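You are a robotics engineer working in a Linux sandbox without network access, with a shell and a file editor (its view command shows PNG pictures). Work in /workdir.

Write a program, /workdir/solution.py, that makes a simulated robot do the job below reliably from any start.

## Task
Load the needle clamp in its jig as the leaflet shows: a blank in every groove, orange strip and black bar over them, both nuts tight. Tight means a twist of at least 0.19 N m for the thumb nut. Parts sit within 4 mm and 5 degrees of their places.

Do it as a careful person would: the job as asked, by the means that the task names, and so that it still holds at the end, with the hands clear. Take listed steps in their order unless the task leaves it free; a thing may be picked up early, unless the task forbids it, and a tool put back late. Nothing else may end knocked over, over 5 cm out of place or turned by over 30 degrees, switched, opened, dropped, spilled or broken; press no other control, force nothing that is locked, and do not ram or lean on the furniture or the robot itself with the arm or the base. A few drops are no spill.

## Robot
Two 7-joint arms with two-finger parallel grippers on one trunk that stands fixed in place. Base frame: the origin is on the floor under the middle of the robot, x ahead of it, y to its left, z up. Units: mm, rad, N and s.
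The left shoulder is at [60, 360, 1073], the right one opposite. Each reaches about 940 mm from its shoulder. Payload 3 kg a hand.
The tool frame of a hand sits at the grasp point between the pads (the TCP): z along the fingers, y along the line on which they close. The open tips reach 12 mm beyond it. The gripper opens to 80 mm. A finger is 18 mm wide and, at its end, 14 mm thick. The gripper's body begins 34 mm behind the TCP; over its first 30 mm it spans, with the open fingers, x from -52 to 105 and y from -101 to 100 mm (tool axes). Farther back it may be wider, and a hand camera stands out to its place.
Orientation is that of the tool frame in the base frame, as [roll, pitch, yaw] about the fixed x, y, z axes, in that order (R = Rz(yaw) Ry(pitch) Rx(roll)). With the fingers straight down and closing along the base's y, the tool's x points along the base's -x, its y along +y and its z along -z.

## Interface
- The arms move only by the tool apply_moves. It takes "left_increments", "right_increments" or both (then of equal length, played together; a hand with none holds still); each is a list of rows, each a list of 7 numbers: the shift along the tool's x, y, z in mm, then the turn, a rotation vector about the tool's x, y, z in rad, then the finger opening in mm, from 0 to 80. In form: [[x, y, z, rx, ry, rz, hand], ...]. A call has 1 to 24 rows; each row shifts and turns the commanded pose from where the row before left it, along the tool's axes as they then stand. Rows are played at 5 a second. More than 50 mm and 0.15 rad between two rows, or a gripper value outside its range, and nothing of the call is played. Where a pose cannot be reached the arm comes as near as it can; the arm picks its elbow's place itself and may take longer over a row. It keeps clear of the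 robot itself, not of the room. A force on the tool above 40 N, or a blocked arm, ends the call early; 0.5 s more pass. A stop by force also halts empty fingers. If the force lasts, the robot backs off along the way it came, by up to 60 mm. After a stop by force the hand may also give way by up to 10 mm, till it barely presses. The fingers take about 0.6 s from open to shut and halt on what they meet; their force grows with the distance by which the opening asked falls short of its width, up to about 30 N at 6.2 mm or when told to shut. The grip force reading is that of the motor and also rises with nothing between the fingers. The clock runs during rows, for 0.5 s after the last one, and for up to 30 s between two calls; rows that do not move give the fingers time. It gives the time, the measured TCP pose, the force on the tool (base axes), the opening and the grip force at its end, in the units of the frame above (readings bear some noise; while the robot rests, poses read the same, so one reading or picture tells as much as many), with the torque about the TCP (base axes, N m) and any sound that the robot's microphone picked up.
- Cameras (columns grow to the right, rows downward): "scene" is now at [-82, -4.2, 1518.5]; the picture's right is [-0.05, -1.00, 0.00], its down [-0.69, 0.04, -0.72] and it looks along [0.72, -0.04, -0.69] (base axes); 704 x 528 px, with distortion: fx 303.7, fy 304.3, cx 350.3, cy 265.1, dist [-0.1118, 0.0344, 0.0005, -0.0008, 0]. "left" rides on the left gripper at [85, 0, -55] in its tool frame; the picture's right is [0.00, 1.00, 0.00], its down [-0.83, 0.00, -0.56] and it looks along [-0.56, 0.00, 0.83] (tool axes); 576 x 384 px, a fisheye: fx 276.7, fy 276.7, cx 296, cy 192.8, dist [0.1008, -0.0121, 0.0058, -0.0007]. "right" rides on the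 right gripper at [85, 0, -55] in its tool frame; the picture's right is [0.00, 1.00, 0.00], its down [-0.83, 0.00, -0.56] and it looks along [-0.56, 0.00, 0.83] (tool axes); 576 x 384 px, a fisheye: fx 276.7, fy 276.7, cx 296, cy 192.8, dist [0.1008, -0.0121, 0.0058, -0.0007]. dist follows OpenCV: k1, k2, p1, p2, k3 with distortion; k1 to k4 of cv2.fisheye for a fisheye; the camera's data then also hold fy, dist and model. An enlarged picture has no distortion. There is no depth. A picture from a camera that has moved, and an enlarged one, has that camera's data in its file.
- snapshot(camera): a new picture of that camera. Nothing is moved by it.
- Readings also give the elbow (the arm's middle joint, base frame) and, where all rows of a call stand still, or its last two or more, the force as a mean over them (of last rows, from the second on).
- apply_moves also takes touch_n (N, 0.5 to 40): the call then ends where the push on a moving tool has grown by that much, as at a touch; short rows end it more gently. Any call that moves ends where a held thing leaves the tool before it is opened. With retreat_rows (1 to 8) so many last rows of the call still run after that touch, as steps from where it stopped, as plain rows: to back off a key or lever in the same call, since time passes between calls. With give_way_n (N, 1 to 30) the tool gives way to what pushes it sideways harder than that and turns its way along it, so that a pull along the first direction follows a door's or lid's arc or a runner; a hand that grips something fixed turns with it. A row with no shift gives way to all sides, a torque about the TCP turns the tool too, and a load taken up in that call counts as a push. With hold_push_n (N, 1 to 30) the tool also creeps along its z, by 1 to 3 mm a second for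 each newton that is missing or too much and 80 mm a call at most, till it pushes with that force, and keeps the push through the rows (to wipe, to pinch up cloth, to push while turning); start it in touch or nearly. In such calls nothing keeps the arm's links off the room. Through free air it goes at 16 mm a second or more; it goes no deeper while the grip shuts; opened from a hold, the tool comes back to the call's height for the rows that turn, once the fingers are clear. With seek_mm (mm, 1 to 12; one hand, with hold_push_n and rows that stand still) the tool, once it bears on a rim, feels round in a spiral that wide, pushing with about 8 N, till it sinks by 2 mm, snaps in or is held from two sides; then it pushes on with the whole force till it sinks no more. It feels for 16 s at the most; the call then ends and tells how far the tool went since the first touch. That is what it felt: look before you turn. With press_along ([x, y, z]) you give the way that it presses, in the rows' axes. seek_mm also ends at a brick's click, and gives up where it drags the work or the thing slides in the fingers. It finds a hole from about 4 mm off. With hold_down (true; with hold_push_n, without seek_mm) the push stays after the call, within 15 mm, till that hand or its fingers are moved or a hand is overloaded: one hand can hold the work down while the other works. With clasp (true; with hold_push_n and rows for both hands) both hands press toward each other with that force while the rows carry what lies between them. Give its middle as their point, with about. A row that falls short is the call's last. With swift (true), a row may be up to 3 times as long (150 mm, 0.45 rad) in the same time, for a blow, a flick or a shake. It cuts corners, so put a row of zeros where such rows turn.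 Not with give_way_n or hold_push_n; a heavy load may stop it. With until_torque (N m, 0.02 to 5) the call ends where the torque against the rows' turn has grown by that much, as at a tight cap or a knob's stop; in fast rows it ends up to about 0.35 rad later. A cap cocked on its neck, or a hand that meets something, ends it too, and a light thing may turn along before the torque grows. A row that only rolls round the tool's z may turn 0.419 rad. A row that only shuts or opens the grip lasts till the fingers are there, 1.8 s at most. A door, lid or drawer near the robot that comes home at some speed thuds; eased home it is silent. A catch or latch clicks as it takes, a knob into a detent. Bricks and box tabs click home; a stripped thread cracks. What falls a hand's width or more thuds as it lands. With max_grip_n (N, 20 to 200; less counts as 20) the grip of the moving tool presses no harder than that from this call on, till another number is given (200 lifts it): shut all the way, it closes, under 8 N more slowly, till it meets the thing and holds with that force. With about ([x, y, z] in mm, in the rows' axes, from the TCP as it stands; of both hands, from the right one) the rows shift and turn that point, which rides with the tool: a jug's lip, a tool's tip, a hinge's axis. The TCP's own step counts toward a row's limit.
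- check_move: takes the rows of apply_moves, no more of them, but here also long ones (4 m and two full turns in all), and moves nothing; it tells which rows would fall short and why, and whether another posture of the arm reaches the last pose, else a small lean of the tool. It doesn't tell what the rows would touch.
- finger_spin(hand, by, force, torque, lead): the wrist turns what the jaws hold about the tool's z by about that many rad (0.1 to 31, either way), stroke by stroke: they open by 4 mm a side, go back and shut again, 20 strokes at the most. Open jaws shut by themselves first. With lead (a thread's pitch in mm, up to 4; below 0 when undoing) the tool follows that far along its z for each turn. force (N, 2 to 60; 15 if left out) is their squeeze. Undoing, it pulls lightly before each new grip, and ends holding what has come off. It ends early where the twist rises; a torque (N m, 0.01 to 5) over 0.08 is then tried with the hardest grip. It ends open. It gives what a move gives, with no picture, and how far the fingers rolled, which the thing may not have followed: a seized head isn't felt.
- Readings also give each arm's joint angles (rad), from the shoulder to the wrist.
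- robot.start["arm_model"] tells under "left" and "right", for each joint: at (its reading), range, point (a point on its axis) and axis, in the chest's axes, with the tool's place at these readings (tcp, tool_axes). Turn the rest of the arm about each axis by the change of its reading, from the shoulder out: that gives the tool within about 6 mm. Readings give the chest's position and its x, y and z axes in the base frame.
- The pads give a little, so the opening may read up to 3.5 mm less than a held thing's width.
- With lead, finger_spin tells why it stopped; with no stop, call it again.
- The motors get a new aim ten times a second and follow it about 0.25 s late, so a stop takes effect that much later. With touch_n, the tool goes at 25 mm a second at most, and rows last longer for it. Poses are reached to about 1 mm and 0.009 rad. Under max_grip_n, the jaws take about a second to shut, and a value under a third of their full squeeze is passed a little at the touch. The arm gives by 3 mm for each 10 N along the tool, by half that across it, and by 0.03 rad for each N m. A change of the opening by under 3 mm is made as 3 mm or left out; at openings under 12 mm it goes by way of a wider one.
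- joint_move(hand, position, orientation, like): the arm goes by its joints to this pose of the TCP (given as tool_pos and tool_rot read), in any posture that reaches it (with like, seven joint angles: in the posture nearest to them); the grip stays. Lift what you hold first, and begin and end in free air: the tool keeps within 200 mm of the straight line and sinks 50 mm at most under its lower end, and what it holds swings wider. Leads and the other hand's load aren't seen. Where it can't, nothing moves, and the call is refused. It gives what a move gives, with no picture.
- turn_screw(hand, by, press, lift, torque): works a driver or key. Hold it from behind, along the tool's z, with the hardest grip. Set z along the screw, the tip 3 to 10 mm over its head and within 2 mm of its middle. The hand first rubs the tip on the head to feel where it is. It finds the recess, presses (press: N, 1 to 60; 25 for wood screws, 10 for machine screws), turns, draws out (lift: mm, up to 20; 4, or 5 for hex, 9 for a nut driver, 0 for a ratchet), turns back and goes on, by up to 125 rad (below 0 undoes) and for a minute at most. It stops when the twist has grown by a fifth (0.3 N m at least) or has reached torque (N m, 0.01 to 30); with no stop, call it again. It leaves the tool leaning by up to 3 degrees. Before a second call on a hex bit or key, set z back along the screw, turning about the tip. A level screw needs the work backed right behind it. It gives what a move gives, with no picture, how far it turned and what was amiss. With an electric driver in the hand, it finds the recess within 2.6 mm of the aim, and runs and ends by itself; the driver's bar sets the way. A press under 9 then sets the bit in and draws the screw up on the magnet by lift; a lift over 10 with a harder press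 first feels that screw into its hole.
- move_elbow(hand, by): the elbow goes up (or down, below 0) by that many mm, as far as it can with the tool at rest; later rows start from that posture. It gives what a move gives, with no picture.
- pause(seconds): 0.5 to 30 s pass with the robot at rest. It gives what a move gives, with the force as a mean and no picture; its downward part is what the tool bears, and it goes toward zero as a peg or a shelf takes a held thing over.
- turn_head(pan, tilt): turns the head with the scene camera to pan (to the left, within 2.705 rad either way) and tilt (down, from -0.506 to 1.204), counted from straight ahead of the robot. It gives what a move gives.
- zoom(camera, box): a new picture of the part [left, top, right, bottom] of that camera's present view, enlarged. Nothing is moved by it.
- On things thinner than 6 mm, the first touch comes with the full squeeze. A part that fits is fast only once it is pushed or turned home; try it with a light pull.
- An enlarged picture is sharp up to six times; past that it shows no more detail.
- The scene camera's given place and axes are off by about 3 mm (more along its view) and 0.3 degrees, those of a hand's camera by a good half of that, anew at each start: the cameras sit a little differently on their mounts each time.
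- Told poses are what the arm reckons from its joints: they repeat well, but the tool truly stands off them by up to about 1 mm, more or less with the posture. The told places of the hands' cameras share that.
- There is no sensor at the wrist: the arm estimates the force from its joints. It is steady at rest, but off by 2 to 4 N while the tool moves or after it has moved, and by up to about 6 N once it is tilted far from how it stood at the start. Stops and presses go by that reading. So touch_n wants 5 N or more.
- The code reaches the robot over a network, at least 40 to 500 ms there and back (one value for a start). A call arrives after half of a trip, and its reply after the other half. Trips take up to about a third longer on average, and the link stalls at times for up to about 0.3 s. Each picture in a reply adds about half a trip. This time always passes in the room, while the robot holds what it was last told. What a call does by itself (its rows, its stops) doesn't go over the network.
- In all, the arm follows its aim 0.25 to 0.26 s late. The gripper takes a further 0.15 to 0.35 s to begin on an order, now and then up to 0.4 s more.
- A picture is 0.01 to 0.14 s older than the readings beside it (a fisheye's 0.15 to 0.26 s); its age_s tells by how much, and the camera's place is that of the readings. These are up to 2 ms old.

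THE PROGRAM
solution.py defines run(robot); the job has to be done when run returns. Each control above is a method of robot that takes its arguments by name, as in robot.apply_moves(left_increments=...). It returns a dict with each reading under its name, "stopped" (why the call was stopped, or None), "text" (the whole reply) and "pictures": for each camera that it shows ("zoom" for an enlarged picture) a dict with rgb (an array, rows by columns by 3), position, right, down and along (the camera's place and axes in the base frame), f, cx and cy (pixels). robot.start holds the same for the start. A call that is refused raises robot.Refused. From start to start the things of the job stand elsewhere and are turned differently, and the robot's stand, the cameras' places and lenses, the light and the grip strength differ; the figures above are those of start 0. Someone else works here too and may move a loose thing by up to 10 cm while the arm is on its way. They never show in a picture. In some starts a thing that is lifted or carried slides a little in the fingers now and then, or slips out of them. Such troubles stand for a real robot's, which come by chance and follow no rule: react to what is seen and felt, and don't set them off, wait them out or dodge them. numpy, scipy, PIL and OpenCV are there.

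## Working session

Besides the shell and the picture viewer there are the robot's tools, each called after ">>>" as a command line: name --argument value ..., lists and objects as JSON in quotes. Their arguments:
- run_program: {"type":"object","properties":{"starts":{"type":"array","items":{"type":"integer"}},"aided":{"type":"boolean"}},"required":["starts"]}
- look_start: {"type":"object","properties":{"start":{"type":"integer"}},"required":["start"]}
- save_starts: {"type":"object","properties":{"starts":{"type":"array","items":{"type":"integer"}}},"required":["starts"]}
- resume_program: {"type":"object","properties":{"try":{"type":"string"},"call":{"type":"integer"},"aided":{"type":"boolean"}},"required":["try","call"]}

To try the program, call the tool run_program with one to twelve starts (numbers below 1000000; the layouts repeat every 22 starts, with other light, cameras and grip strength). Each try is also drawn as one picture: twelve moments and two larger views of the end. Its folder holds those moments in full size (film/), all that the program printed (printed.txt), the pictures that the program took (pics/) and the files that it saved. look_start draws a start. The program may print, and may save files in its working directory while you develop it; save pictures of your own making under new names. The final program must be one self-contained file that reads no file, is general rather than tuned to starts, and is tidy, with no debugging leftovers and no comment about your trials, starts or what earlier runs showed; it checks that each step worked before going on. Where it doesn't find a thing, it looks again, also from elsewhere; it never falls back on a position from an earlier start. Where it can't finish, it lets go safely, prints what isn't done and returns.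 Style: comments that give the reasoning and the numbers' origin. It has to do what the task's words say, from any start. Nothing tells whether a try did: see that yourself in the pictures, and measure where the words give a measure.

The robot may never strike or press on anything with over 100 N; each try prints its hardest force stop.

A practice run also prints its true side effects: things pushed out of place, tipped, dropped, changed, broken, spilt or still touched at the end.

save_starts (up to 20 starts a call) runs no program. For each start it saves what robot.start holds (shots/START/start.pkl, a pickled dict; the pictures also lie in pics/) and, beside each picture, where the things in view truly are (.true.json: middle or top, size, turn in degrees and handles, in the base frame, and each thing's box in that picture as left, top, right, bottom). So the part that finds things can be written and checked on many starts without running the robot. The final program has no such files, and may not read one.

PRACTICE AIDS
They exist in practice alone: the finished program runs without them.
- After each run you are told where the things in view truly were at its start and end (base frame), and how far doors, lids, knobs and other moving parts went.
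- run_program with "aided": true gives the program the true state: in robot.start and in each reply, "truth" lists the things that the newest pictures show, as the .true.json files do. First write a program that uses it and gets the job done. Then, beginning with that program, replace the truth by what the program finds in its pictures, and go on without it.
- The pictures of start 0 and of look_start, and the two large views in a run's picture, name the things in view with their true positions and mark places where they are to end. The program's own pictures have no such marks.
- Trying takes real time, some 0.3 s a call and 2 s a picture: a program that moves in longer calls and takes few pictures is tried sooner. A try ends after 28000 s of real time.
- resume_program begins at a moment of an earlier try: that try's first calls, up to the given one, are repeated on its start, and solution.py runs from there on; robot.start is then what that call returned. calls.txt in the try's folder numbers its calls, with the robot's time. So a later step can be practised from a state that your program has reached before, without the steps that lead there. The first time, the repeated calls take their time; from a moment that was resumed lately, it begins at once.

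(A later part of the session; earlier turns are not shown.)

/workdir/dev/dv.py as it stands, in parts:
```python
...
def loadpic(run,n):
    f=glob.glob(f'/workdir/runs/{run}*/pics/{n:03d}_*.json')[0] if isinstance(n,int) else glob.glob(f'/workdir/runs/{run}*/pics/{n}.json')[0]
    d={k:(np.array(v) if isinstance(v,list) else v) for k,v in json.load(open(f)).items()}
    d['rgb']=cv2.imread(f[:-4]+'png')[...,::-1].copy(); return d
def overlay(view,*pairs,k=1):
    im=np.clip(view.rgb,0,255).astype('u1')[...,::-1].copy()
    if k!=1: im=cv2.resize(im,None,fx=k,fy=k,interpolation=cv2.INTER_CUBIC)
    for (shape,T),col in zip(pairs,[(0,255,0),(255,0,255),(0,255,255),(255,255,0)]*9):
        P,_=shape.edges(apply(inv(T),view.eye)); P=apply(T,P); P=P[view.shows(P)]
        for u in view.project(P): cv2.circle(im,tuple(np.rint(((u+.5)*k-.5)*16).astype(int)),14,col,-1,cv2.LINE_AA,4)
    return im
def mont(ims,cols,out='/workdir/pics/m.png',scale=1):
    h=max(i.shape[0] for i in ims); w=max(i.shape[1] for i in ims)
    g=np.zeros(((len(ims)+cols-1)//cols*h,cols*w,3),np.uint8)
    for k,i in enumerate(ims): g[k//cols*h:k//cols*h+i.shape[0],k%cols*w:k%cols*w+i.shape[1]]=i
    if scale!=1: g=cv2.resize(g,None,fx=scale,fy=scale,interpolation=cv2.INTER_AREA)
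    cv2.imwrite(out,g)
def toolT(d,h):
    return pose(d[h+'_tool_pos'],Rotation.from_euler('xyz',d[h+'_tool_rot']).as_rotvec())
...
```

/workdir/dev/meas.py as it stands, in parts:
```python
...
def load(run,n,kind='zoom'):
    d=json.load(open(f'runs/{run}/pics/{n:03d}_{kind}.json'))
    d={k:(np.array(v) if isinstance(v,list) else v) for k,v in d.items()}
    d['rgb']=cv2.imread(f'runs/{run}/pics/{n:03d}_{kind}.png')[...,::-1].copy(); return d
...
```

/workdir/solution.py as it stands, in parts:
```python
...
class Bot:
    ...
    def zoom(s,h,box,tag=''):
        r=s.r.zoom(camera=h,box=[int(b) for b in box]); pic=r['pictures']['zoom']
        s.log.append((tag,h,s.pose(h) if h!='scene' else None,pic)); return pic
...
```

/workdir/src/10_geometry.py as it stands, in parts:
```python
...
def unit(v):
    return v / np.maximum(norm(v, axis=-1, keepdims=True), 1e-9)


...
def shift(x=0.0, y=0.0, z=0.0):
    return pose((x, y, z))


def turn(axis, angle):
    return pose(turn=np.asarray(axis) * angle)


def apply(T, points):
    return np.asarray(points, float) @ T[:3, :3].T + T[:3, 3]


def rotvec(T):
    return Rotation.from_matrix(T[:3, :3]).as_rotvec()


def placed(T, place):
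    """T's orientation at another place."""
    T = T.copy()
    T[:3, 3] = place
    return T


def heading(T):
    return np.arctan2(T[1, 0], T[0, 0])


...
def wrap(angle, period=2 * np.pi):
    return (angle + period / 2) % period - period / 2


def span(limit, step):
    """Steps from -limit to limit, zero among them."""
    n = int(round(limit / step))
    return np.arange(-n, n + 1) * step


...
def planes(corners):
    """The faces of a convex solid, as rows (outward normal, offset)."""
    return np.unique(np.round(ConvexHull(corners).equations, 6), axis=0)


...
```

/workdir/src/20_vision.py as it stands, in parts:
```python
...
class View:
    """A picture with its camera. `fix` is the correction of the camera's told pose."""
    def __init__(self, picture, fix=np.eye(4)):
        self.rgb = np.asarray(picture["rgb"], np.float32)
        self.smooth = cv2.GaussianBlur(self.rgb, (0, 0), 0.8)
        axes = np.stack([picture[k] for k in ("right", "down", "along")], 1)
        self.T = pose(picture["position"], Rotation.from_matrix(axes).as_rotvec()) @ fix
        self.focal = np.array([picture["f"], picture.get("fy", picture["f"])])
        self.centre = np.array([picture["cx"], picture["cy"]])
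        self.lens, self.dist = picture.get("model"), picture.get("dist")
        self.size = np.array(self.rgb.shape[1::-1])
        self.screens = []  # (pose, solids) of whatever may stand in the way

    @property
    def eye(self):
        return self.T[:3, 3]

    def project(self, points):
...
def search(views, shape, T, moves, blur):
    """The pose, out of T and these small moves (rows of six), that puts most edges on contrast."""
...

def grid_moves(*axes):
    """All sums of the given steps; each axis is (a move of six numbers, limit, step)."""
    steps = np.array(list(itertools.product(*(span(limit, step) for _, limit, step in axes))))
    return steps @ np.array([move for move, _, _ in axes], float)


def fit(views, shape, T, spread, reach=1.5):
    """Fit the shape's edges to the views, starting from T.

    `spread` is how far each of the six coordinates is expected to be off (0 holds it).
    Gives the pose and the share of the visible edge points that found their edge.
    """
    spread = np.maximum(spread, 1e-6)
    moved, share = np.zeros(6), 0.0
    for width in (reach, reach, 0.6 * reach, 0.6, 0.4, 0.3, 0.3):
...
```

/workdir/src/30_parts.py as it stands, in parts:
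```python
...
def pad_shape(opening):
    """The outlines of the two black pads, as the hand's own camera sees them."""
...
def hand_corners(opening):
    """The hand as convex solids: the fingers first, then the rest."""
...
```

View /workdir/pics/m.png

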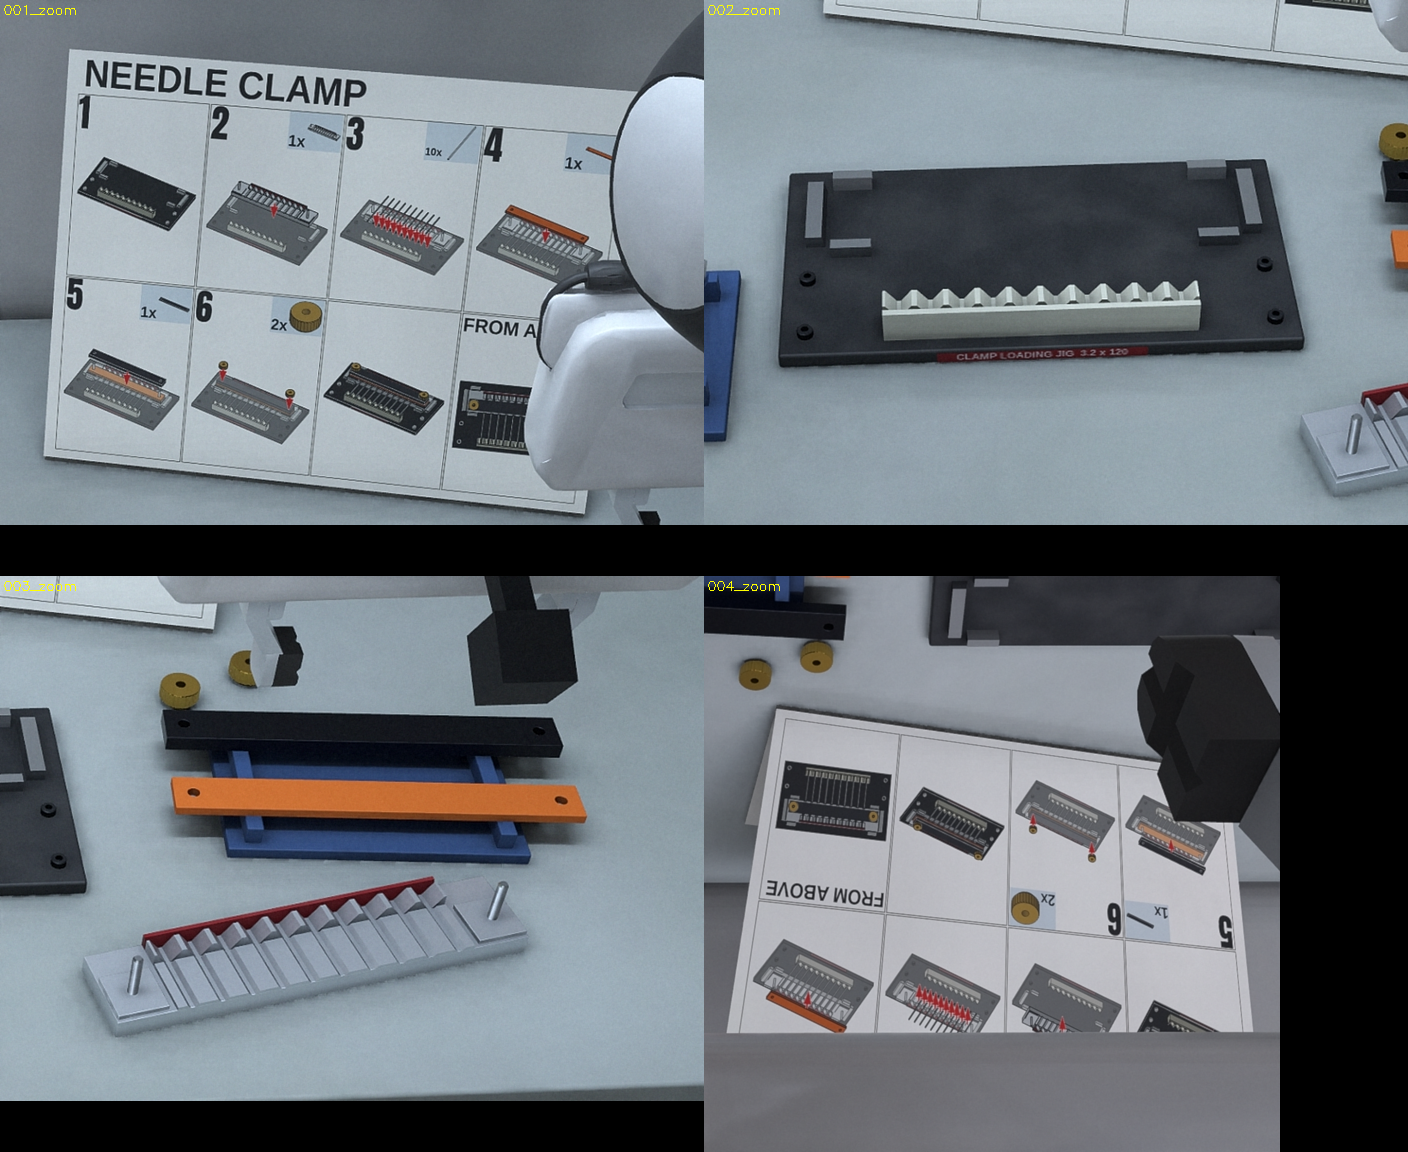

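View /workdir/pics/m2.png

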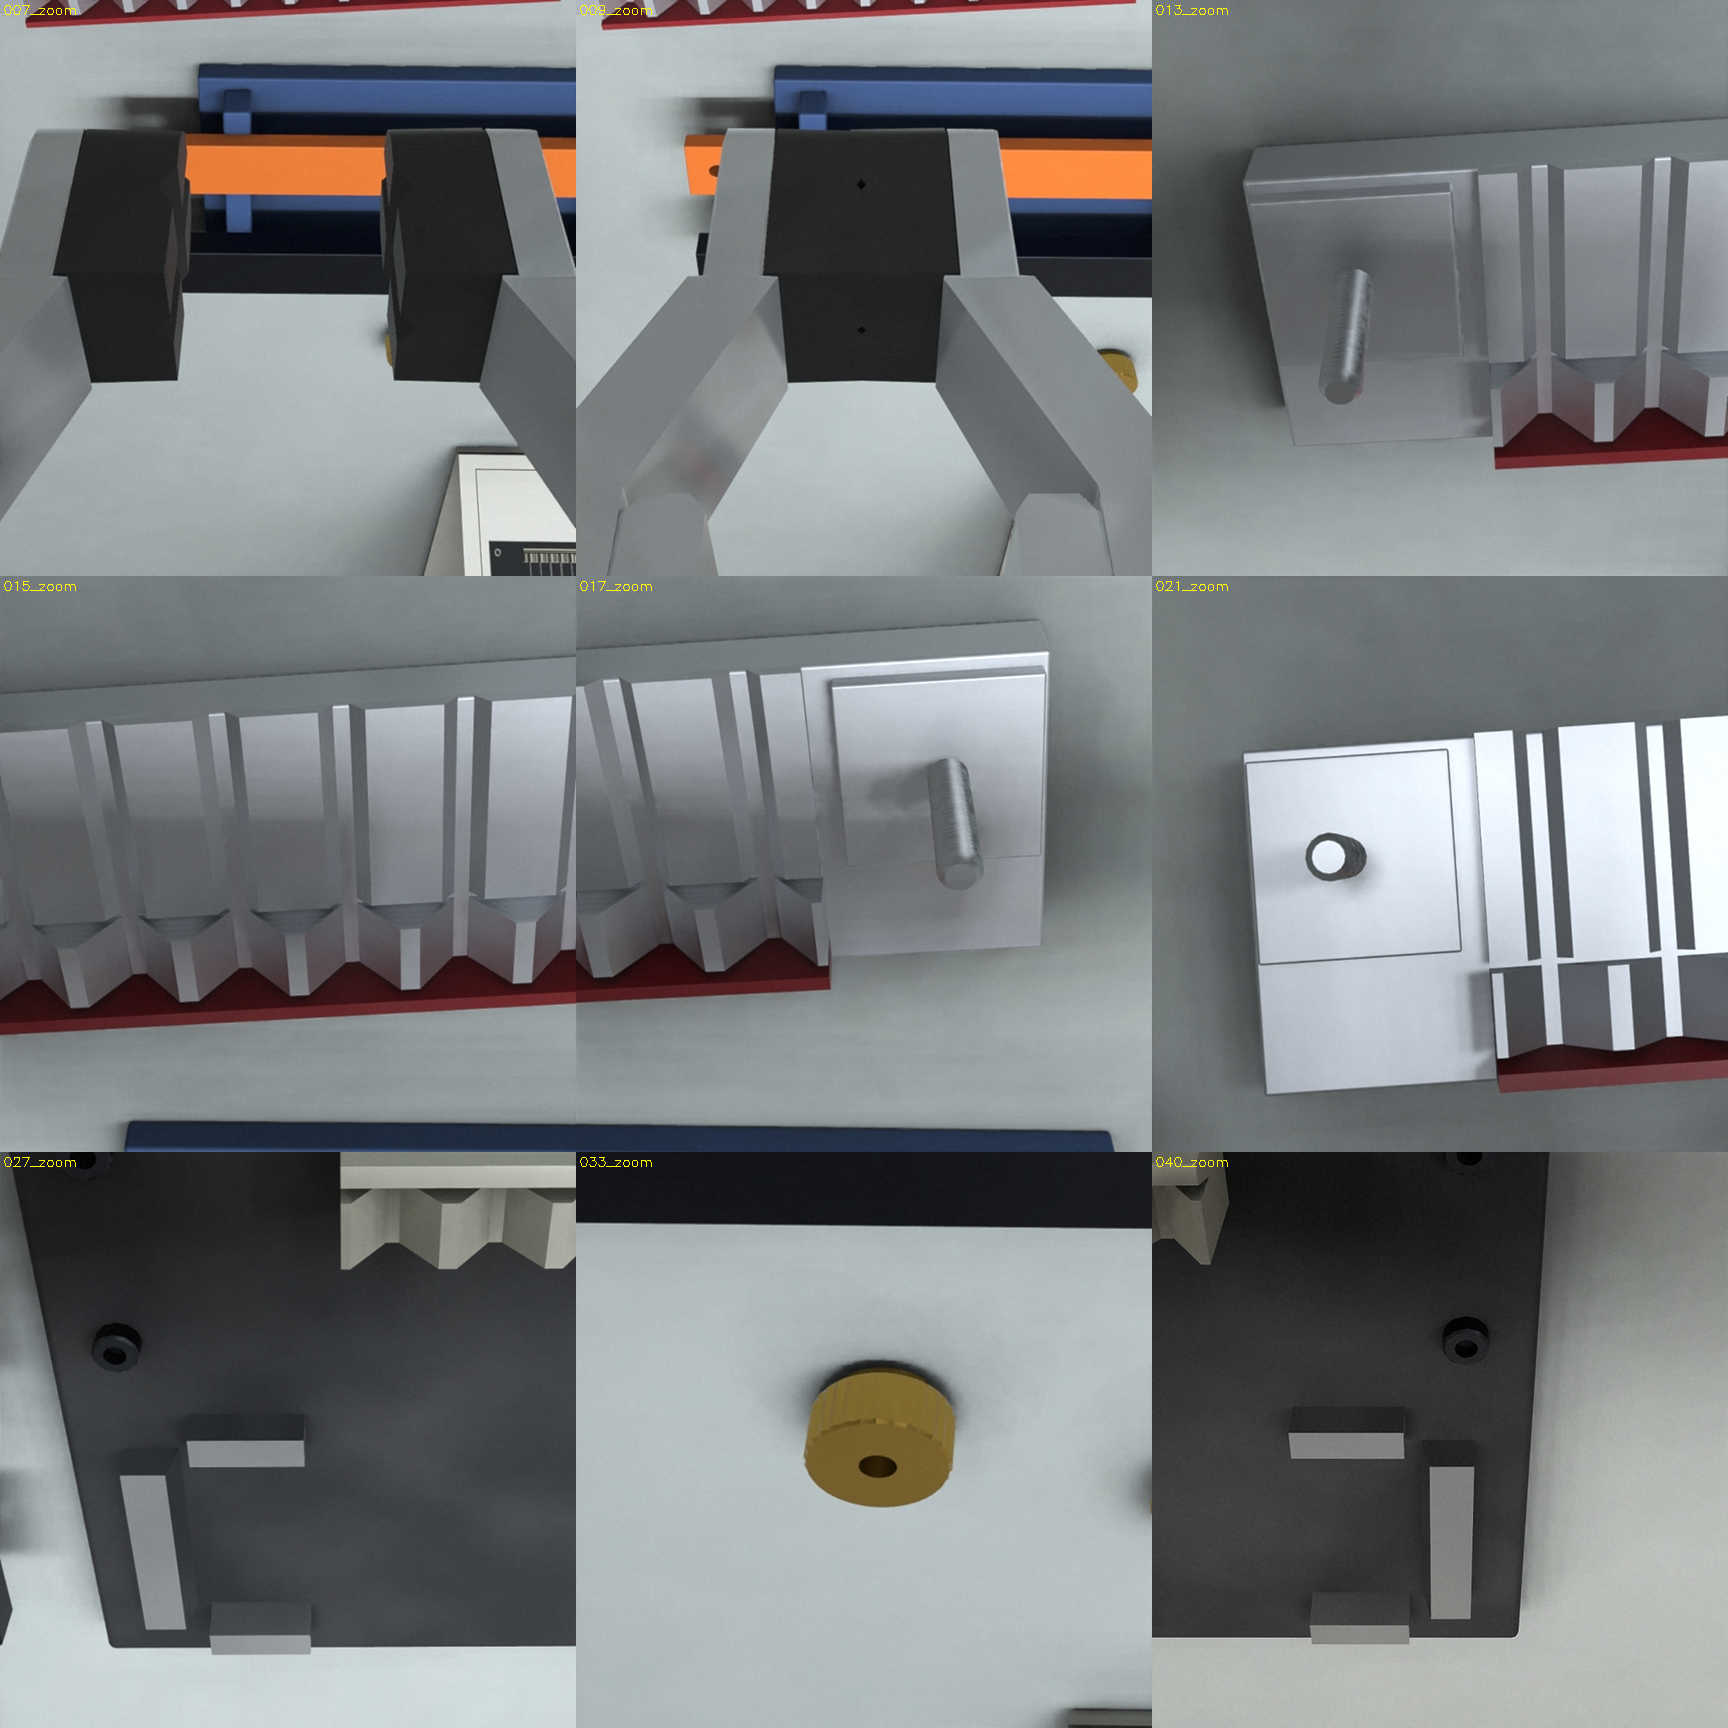

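```bash
cd /workdir; cat runs/005_start6/pics/002_left.json; echo; for n in 005 007 010 011; do cat runs/005_start6/pics/${n}_zoom.json; echo; done; cat runs/005_start6/calls.txt | cut -c1-220; cat runs/002_start0/pics/002_zoom.json; echo; cat runs/002_start0/pics/000_scene.json; python - <<'E'
import pickle,numpy as np
s=pickle.load(open('shots/0/start.pkl','rb'))
print([k for k in s]); print(s['arm_model']['right']); print({k:type(v) for k,v in s['pictures']['left'].items()})
E
```

```text
{"position": [501.3, 223.2, 1020.5], "right": [1.0, -0.0013, -0.0064], "down": [0.0064, 0.0035, 1.0], "along": [-0.0013, -1.0, 0.0035], "f": 276.7, "cx": 296.0, "cy": 192.8, "fy": 276.7, "dist": [0.1008, -0.0121, 0.0058, -0.0007], "model": "fisheye", "age_s": 0.204}
{"position": [500.8, 222.9, 1020.7], "right": [1.0, -0.0011, -0.0066], "down": [0.0066, 0.0031, 1.0], "along": [-0.0011, -1.0, 0.0031], "f": 669.4, "cx": 287.8, "cy": 290.0, "age_s": 0.215}
{"position": [500.8, 223.0, 1020.7], "right": [1.0, -0.0011, -0.0066], "down": [0.0066, 0.0032, 1.0], "along": [-0.0011, -1.0, 0.0032], "f": 669.4, "cx": 287.8, "cy": 290.0, "age_s": 0.216}
{"position": [500.8, 223.0, 1020.6], "right": [1.0, -0.0011, -0.0066], "down": [0.0066, 0.0032, 1.0], "along": [-0.0011, -1.0, 0.0032], "f": 669.4, "cx": 287.8, "cy": 290.0, "age_s": 0.214}
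{"position": [-77.4, -12.7, 1530.2], "right": [-0.145, -0.9894, 0.0], "down": [-0.5828, 0.0854, -0.8081], "along": [0.7995, -0.1172, -0.5891], "f": 1316.6, "cx": 176.0, "cy": 227.7, "age_s": 0.038}
1 3.6 s apply_moves
2 3.7 s snapshot
3 7.0 s apply_moves
4 7.2 s zoom
5 10.6 s apply_moves
6 10.8 s zoom
7 14.2 s apply_moves
8 14.4 s zoom
9 14.6 s zoom
10 16.9 s apply_moves
11 21.3 s apply_moves
12 24.7 s apply_moves
13 28.3 s apply_moves
14 31.1 s apply_moves
15 31.3 s check_move
16 31.4 s check_move
17 31.5 s check_move
18 31.6 s check_move
19 31.8 s check_move
20 31.9 s check_move
21 32.0 s check_move
22 32.2 s check_move
23 33.5 s apply_moves
24 34.7 s apply_moves
25 35.9 s apply_moves
26 37.1 s apply_moves
27 38.5 s apply_moves
28 39.3 s apply_moves
29 40.1 s apply_moves
30 41.0 s apply_moves
{"position": [-82.0, -4.2, 1518.5], "right": [-0.0517, -0.9987, 0.0], "down": [-0.693, 0.0359, -0.72], "along": [0.7191, -0.0372, -0.694], "f": 1930.2, "cx": 321.5, "cy": 327.1, "age_s": 0.046}
{"position": [-82.0, -4.2, 1518.5], "right": [-0.0517, -0.9987, 0.0], "down": [-0.693, 0.0359, -0.72], "along": [0.7191, -0.0372, -0.694], "f": 303.7, "cx": 350.3, "cy": 265.1, "fy": 304.3, "dist": [-0.1118, 0.0344, 0.0005, -0.0008, 0], "model": "radial", "age_s": 0.017}['stopped', 'text', 't', 'left_tool_pos', 'left_tool_rot', 'left_contact_force', 'left_ft_torque', 'left_grip_width', 'left_gripper_force', 'left_joint angles', 'left_elbow', 'right_tool_pos', 'right_tool_rot', 'right_contact_force', 'right_ft_torque', 'right_grip_width', 'right_gripper_force', 'right_joint angles', 'right_elbow', 'chest position', 'chest axes', 'head pan, tilt', 'pictures', 'arm_model']
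{'at': [0.11746, -0.34889, 0.12217, 2.40855, 0.04765, 1.08176, 0.21049], 'range': [[-2.86234, 2.86234], [-1.72788, 1.72788], [-2.86234, 2.86234], [0.10472, 3.03687], [-2.86234, 2.86234], [-0.57596, 3.12414], [-3.64774, 2.07694]], 'point': [[60.0, -360.0, 0.0], [60.0, -360.0, 0.0], [-47.3, -372.7, 297.0], [27.9, -353.7, 325.0], [396.3, -271.1, 216.7], [396.3, -271.1, 216.7], [482.2, -252.8, 109.5]], 'axis': [[0.0, 0.0, 1.0], [-0.1172, 0.9931, 0.0], [-0.3396, -0.0401, 0.9397], [-0.2301, 0.9723, -0.0417], [0.8626, 0.1839, -0.4713], [-0.2083, 0.9781, 0.0004], [-0.0017, 0.0, -1.0]], 'slides': [False, False, False, False, False, False, False], 'tcp': [482.1, -252.8, 9.5], 'tool_axes': [[-1.0, 0.0006, 0.0017], [0.0005, 1.0, 0.0], [-0.0017, 0.0, -1.0]]}
{'position': <class 'numpy.ndarray'>, 'right': <class 'numpy.ndarray'>, 'down': <class 'numpy.ndarray'>, 'along': <class 'numpy.ndarray'>, 'f': <class 'float'>, 'cx': <class 'float'>, 'cy': <class 'float'>, 'fy': <class 'float'>, 'dist': <class 'numpy.ndarray'>, 'model': <class 'str'>, 'age_s': <class 'float'>, 'rgb': <class 'numpy.ndarray'>}
```

```bash
cd /workdir; for n in 007 013 015 017 021 033; do cat runs/004_start6/pics/${n}_zoom.json; echo; done; cat runs/004_start6/printed.txt | cut -c1-200 | head -40; python - <<'E'
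exec(open('dev/dv.py').read())
for s in range(12):
    st=pickle.load(open(f'shots/{s}/start.pkl','rb'))
    for h in ('left','right'):
        v=View(st['pictures'][h]); M=inv(toolT(st,h))@v.T
        am=st['arm_model'][h]
        print(s,h,M[:3,3],rotvec(M)/DEG, np.array(am['tcp'])+st['chest position']-st[h+'_tool_pos'], st['head pan, tilt'])
E
```

```text
{"position": [450.9, -392.8, 1001.7], "right": [-0.0003, 1.0, -0.0001], "down": [0.8292, 0.0003, 0.559], "along": [0.559, 0.0, -0.8292], "f": 968.6, "cx": 287.8, "cy": -148.6, "age_s": 0.186}
{"position": [560.6, -489.3, 900.6], "right": [-0.0013, 1.0, -0.0026], "down": [0.8298, 0.0024, 0.558], "along": [0.558, -0.0013, -0.8298], "f": 1101.0, "cx": 296.4, "cy": 312.2, "age_s": 0.161}
{"position": [559.9, -394.0, 901.4], "right": [-0.0011, 1.0, 0.0046], "down": [0.8265, -0.0017, 0.5629], "along": [0.5629, 0.0044, -0.8265], "f": 1100.0, "cx": 292.2, "cy": 320.7, "age_s": 0.171}
{"position": [560.3, -296.0, 900.3], "right": [-0.001, 1.0, -0.0022], "down": [0.8278, 0.002, 0.5609], "along": [0.5609, -0.0013, -0.8278], "f": 1100.0, "cx": 287.8, "cy": 316.3, "age_s": 0.169}
{"position": [653.3, -490.3, 920.2], "right": [-0.001, 1.0, -0.0013], "down": [1.0, 0.001, 0.0032], "along": [0.0032, -0.0013, -1.0], "f": 1103.8, "cx": 283.4, "cy": 291.3, "age_s": 0.18}
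{"position": [680.8, -300.1, 902.1], "right": [0.0006, 1.0, -0.0011], "down": [0.8284, 0.0001, 0.56], "along": [0.56, -0.0013, -0.8284], "f": 1430.9, "cx": 488.9, "cy": -299.4, "age_s": 0.167}
go right [ 535. -393.  945.] err [-0.1  0.2  0.7] [-0.0006  0.002  -0.0006] F [-1.1, -0.6, -0.5] w 79.9 0.0 None t 2.6 []
go right [ 534.9 -392.8  945.7] err [ 0.4 -0.1 -0.2] [-0.      0.      0.0022] F [-1.1, -0.2, -1.0] w 20.3 0.1 None t 5.6 []
go right [ 534.9 -392.8  945.7] err [-0.5  0.1  0. ] [-0.      0.      0.0022] F [-0.1, 0.3, -1.0] w 0.0 24.9 None t 7.6 []
go right [ 534.9 -392.8  945.7] err [ 0.4 -0.1 -0.1] [ 0.0002 -0.001  -0.008 ] F [0.4, 0.0, -1.2] w 79.6 0.1 None t 9.6 []
go right [ 645. -490.  845.] err [ 0.2  1.  -0.4] [-0.0016  0.003   0.0016] F [0.2, 0.5, -0.7] w 79.6 0.0 None t 11.4 []
go right [ 645. -393.  845.] err [-0.2 -0.4  1.1] [ 0.0046 -0.003   0.0016] F [0.4, 0.6, -0.5] w 79.6 0.1 None t 13.2 []
go right [ 645. -296.  845.] err [ 0.1 -0.3 -0.3] [-0.0016 -0.      0.0016] F [1.8, -0.3, -0.3] w 79.6 0.1 None t 15.0 []
go right [ 648.2 -393.   861. ] err [-0.43  0.8   0.02] [-0.0005 -0.003  -0.0013] F [-0.3, 1.1, -2.3] w 79.6 0.0 None t 17.1 []
go right [ 693.6 -490.   826.8] err [-0.46 -0.6  -0.31] [-0.0005 -0.003   0.0019] F [0.3, 1.0, -2.9] w 79.6 0.1 None t 18.7 []
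go right [ 693.6 -296.   826.8] err [ 1.24 -0.1   0.59] [0.0003 0.005  0.0014] F [-0.9, 2.2, -1.9] w 79.6 0.0 None t 20.9 []
go right [ 685. -393.  895.] err [-0.5 -0.1 -0.4] [ 0.0016 -0.     -0.0016] F [-0.7, -1.3, -0.2] w 79.6 0.0 None t 23.1 []
go right [ 705. -140.  865.] err [ 1.   0.3 -0.4] [ 0.0016 -0.     -0.0016] F [-0.7, 0.8, -1.2] w 79.6 0.0 None t 25.3 []
go right [705. -60. 865.] err [-0.3 -0.6  0.2] [ 0.0016 -0.     -0.0016] F [0.8, -1.4, 0.0] w 79.6 0.0 None t 27.1 []
go right [ 765. -300.  845.] err [0.6 0.3 1.2] [-0.0016 -0.      0.0004] F [0.2, 0.7, -0.2] w 79.6 0.1 None t 29.5 []
go left [745. 273. 845.] err [-0.7  0.2 -0.6] [-0.0006 -0.      0.0006] F [-0.7, 0.0, 1.3] w 79.9 0.0 None t 32.1 []
go left [705.  80. 865.] err [-0.8 -0.1 -0.1] [-0.0006 -0.      0.0006] F [0.9, 0.1, 2.3] w 79.9 0.1 None t 34.6 []
0 left [ 85.49  -0.68 -54.87] [-26.74 -26.82  87.07] [-0.   0.   0.1] [-0.052, 0.766]
0 right [ 85.11  -0.13 -55.83] [-26.79 -26.89  87.06] [-0.1  0.1  0.3] [-0.052, 0.766]
1 left [ 85.4   -0.87 -54.8 ] [-26.8  -26.77  87.14] [ 0.1 -0.1  0.1] [-0.045, 0.757]
1 right [ 85.2   -0.67 -55.9 ] [-26.81 -26.77  87.15] [ 0.1 -0.2  0. ] [-0.045, 0.757]
2 left [ 84.17  -0.7  -54.95] [-26.85 -26.84  87.13] [0.  0.  0.1] [-0.108, 0.756]
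2 right [ 85.09  -0.13 -55.87] [-26.8  -26.85  87.14] [-0.2  0.  -0.1] [-0.108, 0.756]
3 left [ 84.21   0.03 -54.53] [-26.96 -26.79  87.05] [-0.1  0.1  0. ] [-0.051, 0.77]
3 right [ 84.5    0.02 -55.9 ] [-26.88 -26.71  87.06] [-0.1 -0.1  0.1] [-0.051, 0.77]
4 left [ 84.5   0.9 -54.7] [-26.74 -26.74  86.98] [0.1 0.  0.1] [-0.082, 0.763]
4 right [ 85.     0.63 -55.9 ] [-26.75 -26.66  86.97] [ 0.  -0.1  0.2] [-0.082, 0.763]
5 left [ 84.1   -0.38 -54.6 ] [-26.71 -26.74  87.05] [0.2 0.  0.1] [0.01, 0.752]
5 right [ 85.    -0.27 -55.7 ] [-26.75 -26.65  87.01] [0.  0.  0.1] [0.01, 0.752]
6 left [ 84.09  -0.08 -54.77] [-26.62 -26.68  87.22] [0.1 0.  0.1] [-0.145, 0.63]
6 right [ 84.71   0.1  -55.73] [-26.74 -26.69  87.18] [ 0.  -0.1  0.2] [-0.145, 0.63]
7 left [ 86.1    0.12 -54.8 ] [-26.92 -26.63  87.08] [ 0.1 -0.3  0. ] [-0.037, 0.742]
7 right [ 85.8   -0.18 -55.8 ] [-26.94 -26.7   87.02] [ 0.1 -0.2 -0.1] [-0.037, 0.742]
8 left [ 85.4    1.07 -54.6 ] [-26.85 -26.78  87.1 ] [-0.1 -0.1  0.1] [-0.017, 0.768]
8 right [ 85.4    0.68 -56.1 ] [-26.85 -26.8   87.07] [-0.1  0.1  0.1] [-0.017, 0.768]
9 left [ 85.91   0.9  -54.63] [-26.76 -26.86  87.08] [0.  0.2 0.1] [-0.084, 0.74]
9 right [ 85.51   0.2  -55.83] [-26.74 -26.81  87.09] [-0.3  0.3  0.1] [-0.084, 0.74]
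10 left [ 86.1  -0.5 -54.5] [-26.95 -26.95  87.11] [ 0.2  0.2 -0.1] [-0.077, 0.77]
10 right [ 85.1   -0.51 -55.8 ] [-26.94 -26.93  87.11] [0.4 0.1 0. ] [-0.077, 0.77]
11 left [ 85.41  -1.05 -54.53] [-26.78 -26.74  87.03] [-0.3 -0.1 -0.2] [-0.112, 0.752]
11 right [ 84.81  -0.48 -55.33] [-26.85 -26.78  87.06] [ 0.1  0.1 -0.2] [-0.112, 0.752]
```

```bash
cd /workdir; cat > src/50_arm.py <<'E'
# ---------------------------------------------------------------------------
# The arms.
# ---------------------------------------------------------------------------

DOWN = turn(Y, np.pi)
MOUNT = placed(turn(Y, -34 * DEG) @ turn(Z, np.pi / 2), CAMERA)  # the camera, by the robot's description
TOUCH = 7.0  # N: clear of the 2 to 4 N by which the force reading drifts


class Stuck(Exception):
    """The job can't go on; the text says why."""


def pointing(place, yaw, lean=(0.0, 0.0)):
    """A hand's pose: fingers down, turned by yaw, the tips then leaning toward `lean` by its length.

    At yaw 0 the camera is on the robot's side and the fingers close along y.
    """
    return pose(place, (lean[1], -lean[0], 0)) @ turn(Z, yaw) @ DOWN


def raised(T, by):
    return shift(z=by) @ T


class Arm:
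    def __init__(self, robot, side):
        self.robot, self.side, self.reply = robot, side, robot.start
        self.sign = 1 if side == "left" else -1
        self.shoulder = np.add(robot.start["chest position"], robot.start["arm_model"][side]["point"][0])
        self.opening = 80.0
        self.lens = robot.start["pictures"][side]
        # Readings and pictures disagree on the hand's place by a steady mm or so; the pictures count.
        self.offset = np.eye(4)
        self.offset = View(self.lens).T @ inv(MOUNT) @ inv(self.pose)
        self.fix = np.eye(4)

    @property
    def pose(self):
        angles = Rotation.from_euler("xyz", self.reply[self.side + "_tool_rot"])
        return self.offset @ pose(self.reply[self.side + "_tool_pos"], angles.as_rotvec())

    @property
    def width(self):
        return self.reply[self.side + "_grip_width"]

    def posture(self, T):
        """The pose's yaw, as the last joint has to get there, its lean, and how far it is within reach (mm).

        From the arm's model: the wrist lies 207 mm behind the TCP and 88 mm aside, toward the
        shoulder, and can be 719 mm from that. The last joint goes 164 degrees either way from
        a middle that lies 45 degrees off the arm's plane.
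        """
        lean = unit(T[:2, 2]) * np.arccos(np.clip(-T[2, 2], -1, 1))
        upright = inv(pose(turn=(lean[1], -lean[0], 0)))
        x, y, z = apply(upright, T[:3, 3] - 207 * T[:3, 2] - self.shoulder)
        middle = np.arctan2(y, x) - self.sign * 45 * DEG
        roll = wrap(heading(upright @ T @ DOWN) - middle)
        spare = min(719 - np.hypot(np.hypot(x, y) - 88, z), 50 * (160 * DEG - abs(roll)))
        return middle + roll, lean, spare

    def reaches(self, T):
        # 4 mm are kept in hand for the corrections made by eye.
        return self.posture(T)[2] > 4

    def path(self, start, goal, step):
        """Poses a row apart; the hand turns the way round that its last joint allows."""
        (yaw0, lean0, _), (yaw1, lean1, _) = self.posture(start), self.posture(goal)
        way = goal[:3, 3] - start[:3, 3]
        n = int(max(norm(way) / step, (abs(yaw1 - yaw0) + norm(lean1 - lean0)) / 0.14)) + 1
        return [pointing(start[:3, 3] + t * way, yaw0 + t * (yaw1 - yaw0), lean0 + t * (lean1 - lean0))
                for t in np.arange(1, n + 1) / n]

    def play(self, rows, **options):
        """Play rows of shift and turn. False if the call was stopped."""
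        rows = [[*map(float, row), float(self.opening)] for row in rows]
        self.reply = self.robot.apply_moves(**{self.side + "_increments": rows}, **options)
        return not self.reply["stopped"]

    def move(self, *goals, step=45.0, **options):
        """Go through these poses. False if the hand was stopped or fell short."""
        poses = [self.pose]
        for goal in goals:
            # A still row at each corner, which the arm would cut otherwise.
            poses += self.path(poses[-1], goal, step) + [goal]
        for first in range(0, len(poses) - 1, 24):
            part = poses[first:first + 25]
            steps = [inv(a) @ b for a, b in zip(part, part[1:])]
            if not self.play([[*d[:3, 3], *rotvec(d)] for d in steps], **options):
                return False
            if norm(self.pose[:3, 3] - part[-1][:3, 3]) > 6:
                return False
        return True

    def feel(self, goal, force=TOUCH):
        """Go there slowly, and stop at a touch."""
        return self.move(goal, step=3.0, touch_n=force)

    def trim(self, goal):
        """Go there, and take out most of the half mm that friction leaves."""
        for _ in range(3):
            off = inv(self.pose) @ goal
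            if norm(off[:3, 3]) < 0.4 and norm(rotvec(off)) < 0.006:
                break
            if not self.move(goal):
                return False
        return True

    def grip(self, opening):
        self.opening = opening
        self.play([np.zeros(6)])

    def view(self, picture):
        view = View(picture, self.fix)
        view.hand = view.T @ inv(MOUNT @ self.fix)
        view.screens.append((view.hand, [planes(c) for c in hand_corners(self.width)[:8]]))
        return view

    def look(self, points=None):
        """A picture from the hand's camera, enlarged around the points if some are given."""
        if points is not None:
            whole = View(self.lens)
            whole.T = self.pose @ MOUNT @ self.fix
            pixels = whole.project(points)
            # Enlarging shows more up to six times, which is a box of 96 px.
            half = np.clip(np.ptp(pixels, axis=0).max() / 2 + 8, 48, whole.size.min() / 2)
            middle = np.clip((pixels.min(0) + pixels.max(0)) / 2, half, whole.size - half)
            if half < 150:
                corners = [int(c) for c in (*(middle - half), *(middle + half))]
                return self.view(self.robot.zoom(camera=self.side, box=corners)["pictures"]["zoom"])
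        return self.view(self.robot.snapshot(camera=self.side)["pictures"][self.side])

    def calibrate(self):
        """Find how the camera really sits on the hand, from where the pads show in its picture."""
        picture = self.lens
        for opening in (60, 40, 80):
            view, pads = View(picture), pad_shape(self.width)
            told = view.T @ inv(MOUNT)
            seen = search([view], pads, told, grid_moves(x=(6, 0.5), y=(5, 0.5), z=(6, 0.5)), 0.3)
            seen, share = fit([view], pads, seen, [3, 3, 3, 0.003, 0.003, 0.003], 0.8)
            if share > 0.8:
                self.fix = inv(MOUNT) @ inv(seen) @ view.T
                return
            self.grip(opening)
            picture = self.robot.snapshot(camera=self.side)["pictures"][self.side]
        raise Stuck(f"the {self.side} camera doesn't show the fingers")


E
python - <<'E'
import re
p='/workdir/src/20_vision.py'; s=open(p).read()
a=s.index('def grid_moves'); b=s.index('def fit(')
s=s[:a]+'''def grid_moves(**axes):
    """All combinations of steps along x, y, z and about them (rx, ry, rz); each is (limit, step)."""
    spans = [span(*axes[name]) if name in axes else [0.0] for name in ("x", "y", "z", "rx", "ry", "rz")]
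    return np.array(list(itertools.product(*spans)))


'''+s[b:]
s=s.replace('''        self.screens = []  # (pose, solids) of whatever may stand in the way
''','''        self.screens = []  # (pose, solids) of whatever may stand in the way
        self.hand = None  # the pose of the hand that took it
''')
open(p,'w').write(s)
E
cat > dev/build.py <<'E'
"""build.py [dev [main-file] [state.pkl]]: make solution.py from src/, with or without the logging tail."""
import sys,glob,base64
src=''.join(open(f).read() for f in sorted(glob.glob('/workdir/src/*.py'))).rstrip()+'\n'
if len(sys.argv)>1:
    src+='\n\n'+open('/workdir/dev/tail.py').read()
    for a in sys.argv[2:]:
        if a.endswith('.pkl'): src+='\n_STATE=%r\n'%base64.b64encode(open(a,'rb').read())
        else: src+='\n'+open(a).read()
open('/workdir/solution.py','w').write(src)
compile(src,'solution.py','exec'); print(len(src.splitlines()),'lines')
E
cat > dev/tail.py <<'E'
import pickle as _pk, base64 as _b64, time as _time, sys as _sys
np.set_printoptions(precision=2,suppress=True,linewidth=200)
_STATE=None; _N=[0]; _FITS=[]; _T0=_time.time()
def _show(T): return '%s %s'%(T[:3,3],rotvec(T)/DEG)
def _name(shape):
    for k,v in globals().items():
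        if v is shape and k.isupper(): return k
    return 'shape'
class _Spy:
    def __init__(s,r): s._r=r; s.start=r.start; s.Refused=r.Refused
    def __getattr__(s,n):
        f=getattr(s._r,n)
        def g(**k):
            r=f(**k); _N[0]+=1
            for p in r.get('pictures',{}).values(): p['n']=_N[0]
            if n not in('zoom','snapshot','check_move'):
                h=k.get('hand') or ('left' if 'left_increments' in k else 'right')
                o={a:b for a,b in k.items() if not a.endswith('increments') and a!='hand'}
                print('#%d t%.0f %s %s rows%d %s -> %s w%.1f g%.0f F%s %s'%(_N[0],r['t'],n[:6],h[0],len(k.get(h+'_increments',[])),o or '',np.array(r[h+'_tool_pos']),r[h+'_grip_width'],r[h+'_gripper_force'],np.array(r[h+'_contact_force']),(r['stopped'] or '')[:230]))
                extra=[l for l in r['text'].split('\n') if not l.startswith(('t:','left_','right_','chest','head'))]
                if n!='apply_moves' or 'reach' in r['text'] or 'sound' in r['text'] or 'hold_push_n' in k or 'until_torque' in k: print('    TEXT',' | '.join(extra)[:700],'torque',r[h+'_ft_torque'])
            return r
        return g
_vinit=View.__init__
def _vi(s,picture,fix=np.eye(4)):
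    _vinit(s,picture,fix); s.n=picture.get('n',0); s.fix=fix
View.__init__=_vi
_fit=fit
def fit(views,shape,T,spread,reach=1.5):
    T1,q=_fit(views,shape,T,spread,reach)
    if not _QUIET[0]:
        print('   fit',_name(shape),[v.n for v in views],_show(T1),'q%.2f'%q,'moved',(inv(T)@T1)[:3,3])
    _FITS.append(([(v.n,v.fix) for v in views],_name(shape),T1,q))
    return T1,q
_QUIET=[False]
def _save(job,tag):
    st={k:v for k,v in job.__dict__.items() if k not in('robot','left','right','arms')}
    for a in (job.left,job.right):
        d={k:v for k,v in a.__dict__.items() if k not in('robot','reply')}
        d['lens']=dict(d['lens'],rgb=np.zeros((384,576,3),np.uint8)[:1,:1]); st['_'+a.side]=d
    st['_n']=_N[0]
    _pk.dump(st,open('state_%03d_%s.pkl'%(_N[0],tag),'wb')); print('== checkpoint',tag,'call',_N[0],'real %.0f s'%(_time.time()-_T0))
def _load(robot):
    st=_pk.loads(_b64.b64decode(_STATE)); job=Job.__new__(Job); _N[0]=st.pop('_n')
    for side in('left','right'):
        a=Arm.__new__(Arm); a.__dict__.update(st.pop('_'+side)); a.robot=robot; a.reply=robot.start
        a.lens['rgb']=np.zeros((384,576,3),np.uint8); setattr(job,side,a)
    job.__dict__.update(st); job.robot=robot
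    if 'left_tool_pos' not in robot.start:
        job.left.reply=job.right.reply=robot.pause(seconds=0.5)
    return job
def _wrap(name):
    f=getattr(Job,name)
    def g(self,*a,**k):
        tag=name+''.join('_'+str(x).replace(' ','') for x in a if isinstance(x,(str,int,np.integer)))
        _save(self,tag); return f(self,*a,**k)
    setattr(Job,name,g)
for _n in ('install','load_blank','fetch_nut','screw_on','inspect'):
    if hasattr(Job,_n): _wrap(_n)
_run=globals().get('run')
def _main(robot): _run(robot)
def run(robot):
    try: _main(_Spy(robot))
    finally:
        _pk.dump(_FITS,open('fits.pkl','wb')); print('real %.0f s, cpu %.0f s'%(_time.time()-_T0,_time.process_time()))
E
cat >> dev/dv.py <<'E'
def fitsheet(run,ns,cols=3,out='/workdir/pics/m.png',k=1,plain=False,scale=1,last=3):
    """overlay the fits made on pictures ns of a run"""
    d=glob.glob(f'/workdir/runs/{run}*')[0]; F=pickle.load(open(d+'/fits.pkl','rb')); ims=[]
    for n in ns:
        pic=loadpic(run,n); mine=[(dict(vs)[n],nm,T,q) for vs,nm,T,q in F if n in dict(vs)]
        v=View(pic,mine[0][0] if mine else np.eye(4))
        mine=[m for m in mine if m[1] in globals()][-last:]
        im=overlay(v,*([] if plain else [(globals()[nm],T) for _,nm,T,q in mine]),k=k)
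        cv2.putText(im,f'{n} '+' '.join(f'{nm}:{q:.2f}' for _,nm,T,q in mine),(3,14),0,0.45,(0,255,255),1); ims.append(im)
    mont(ims,cols,out,scale)
E
```

```text
(no output)
```

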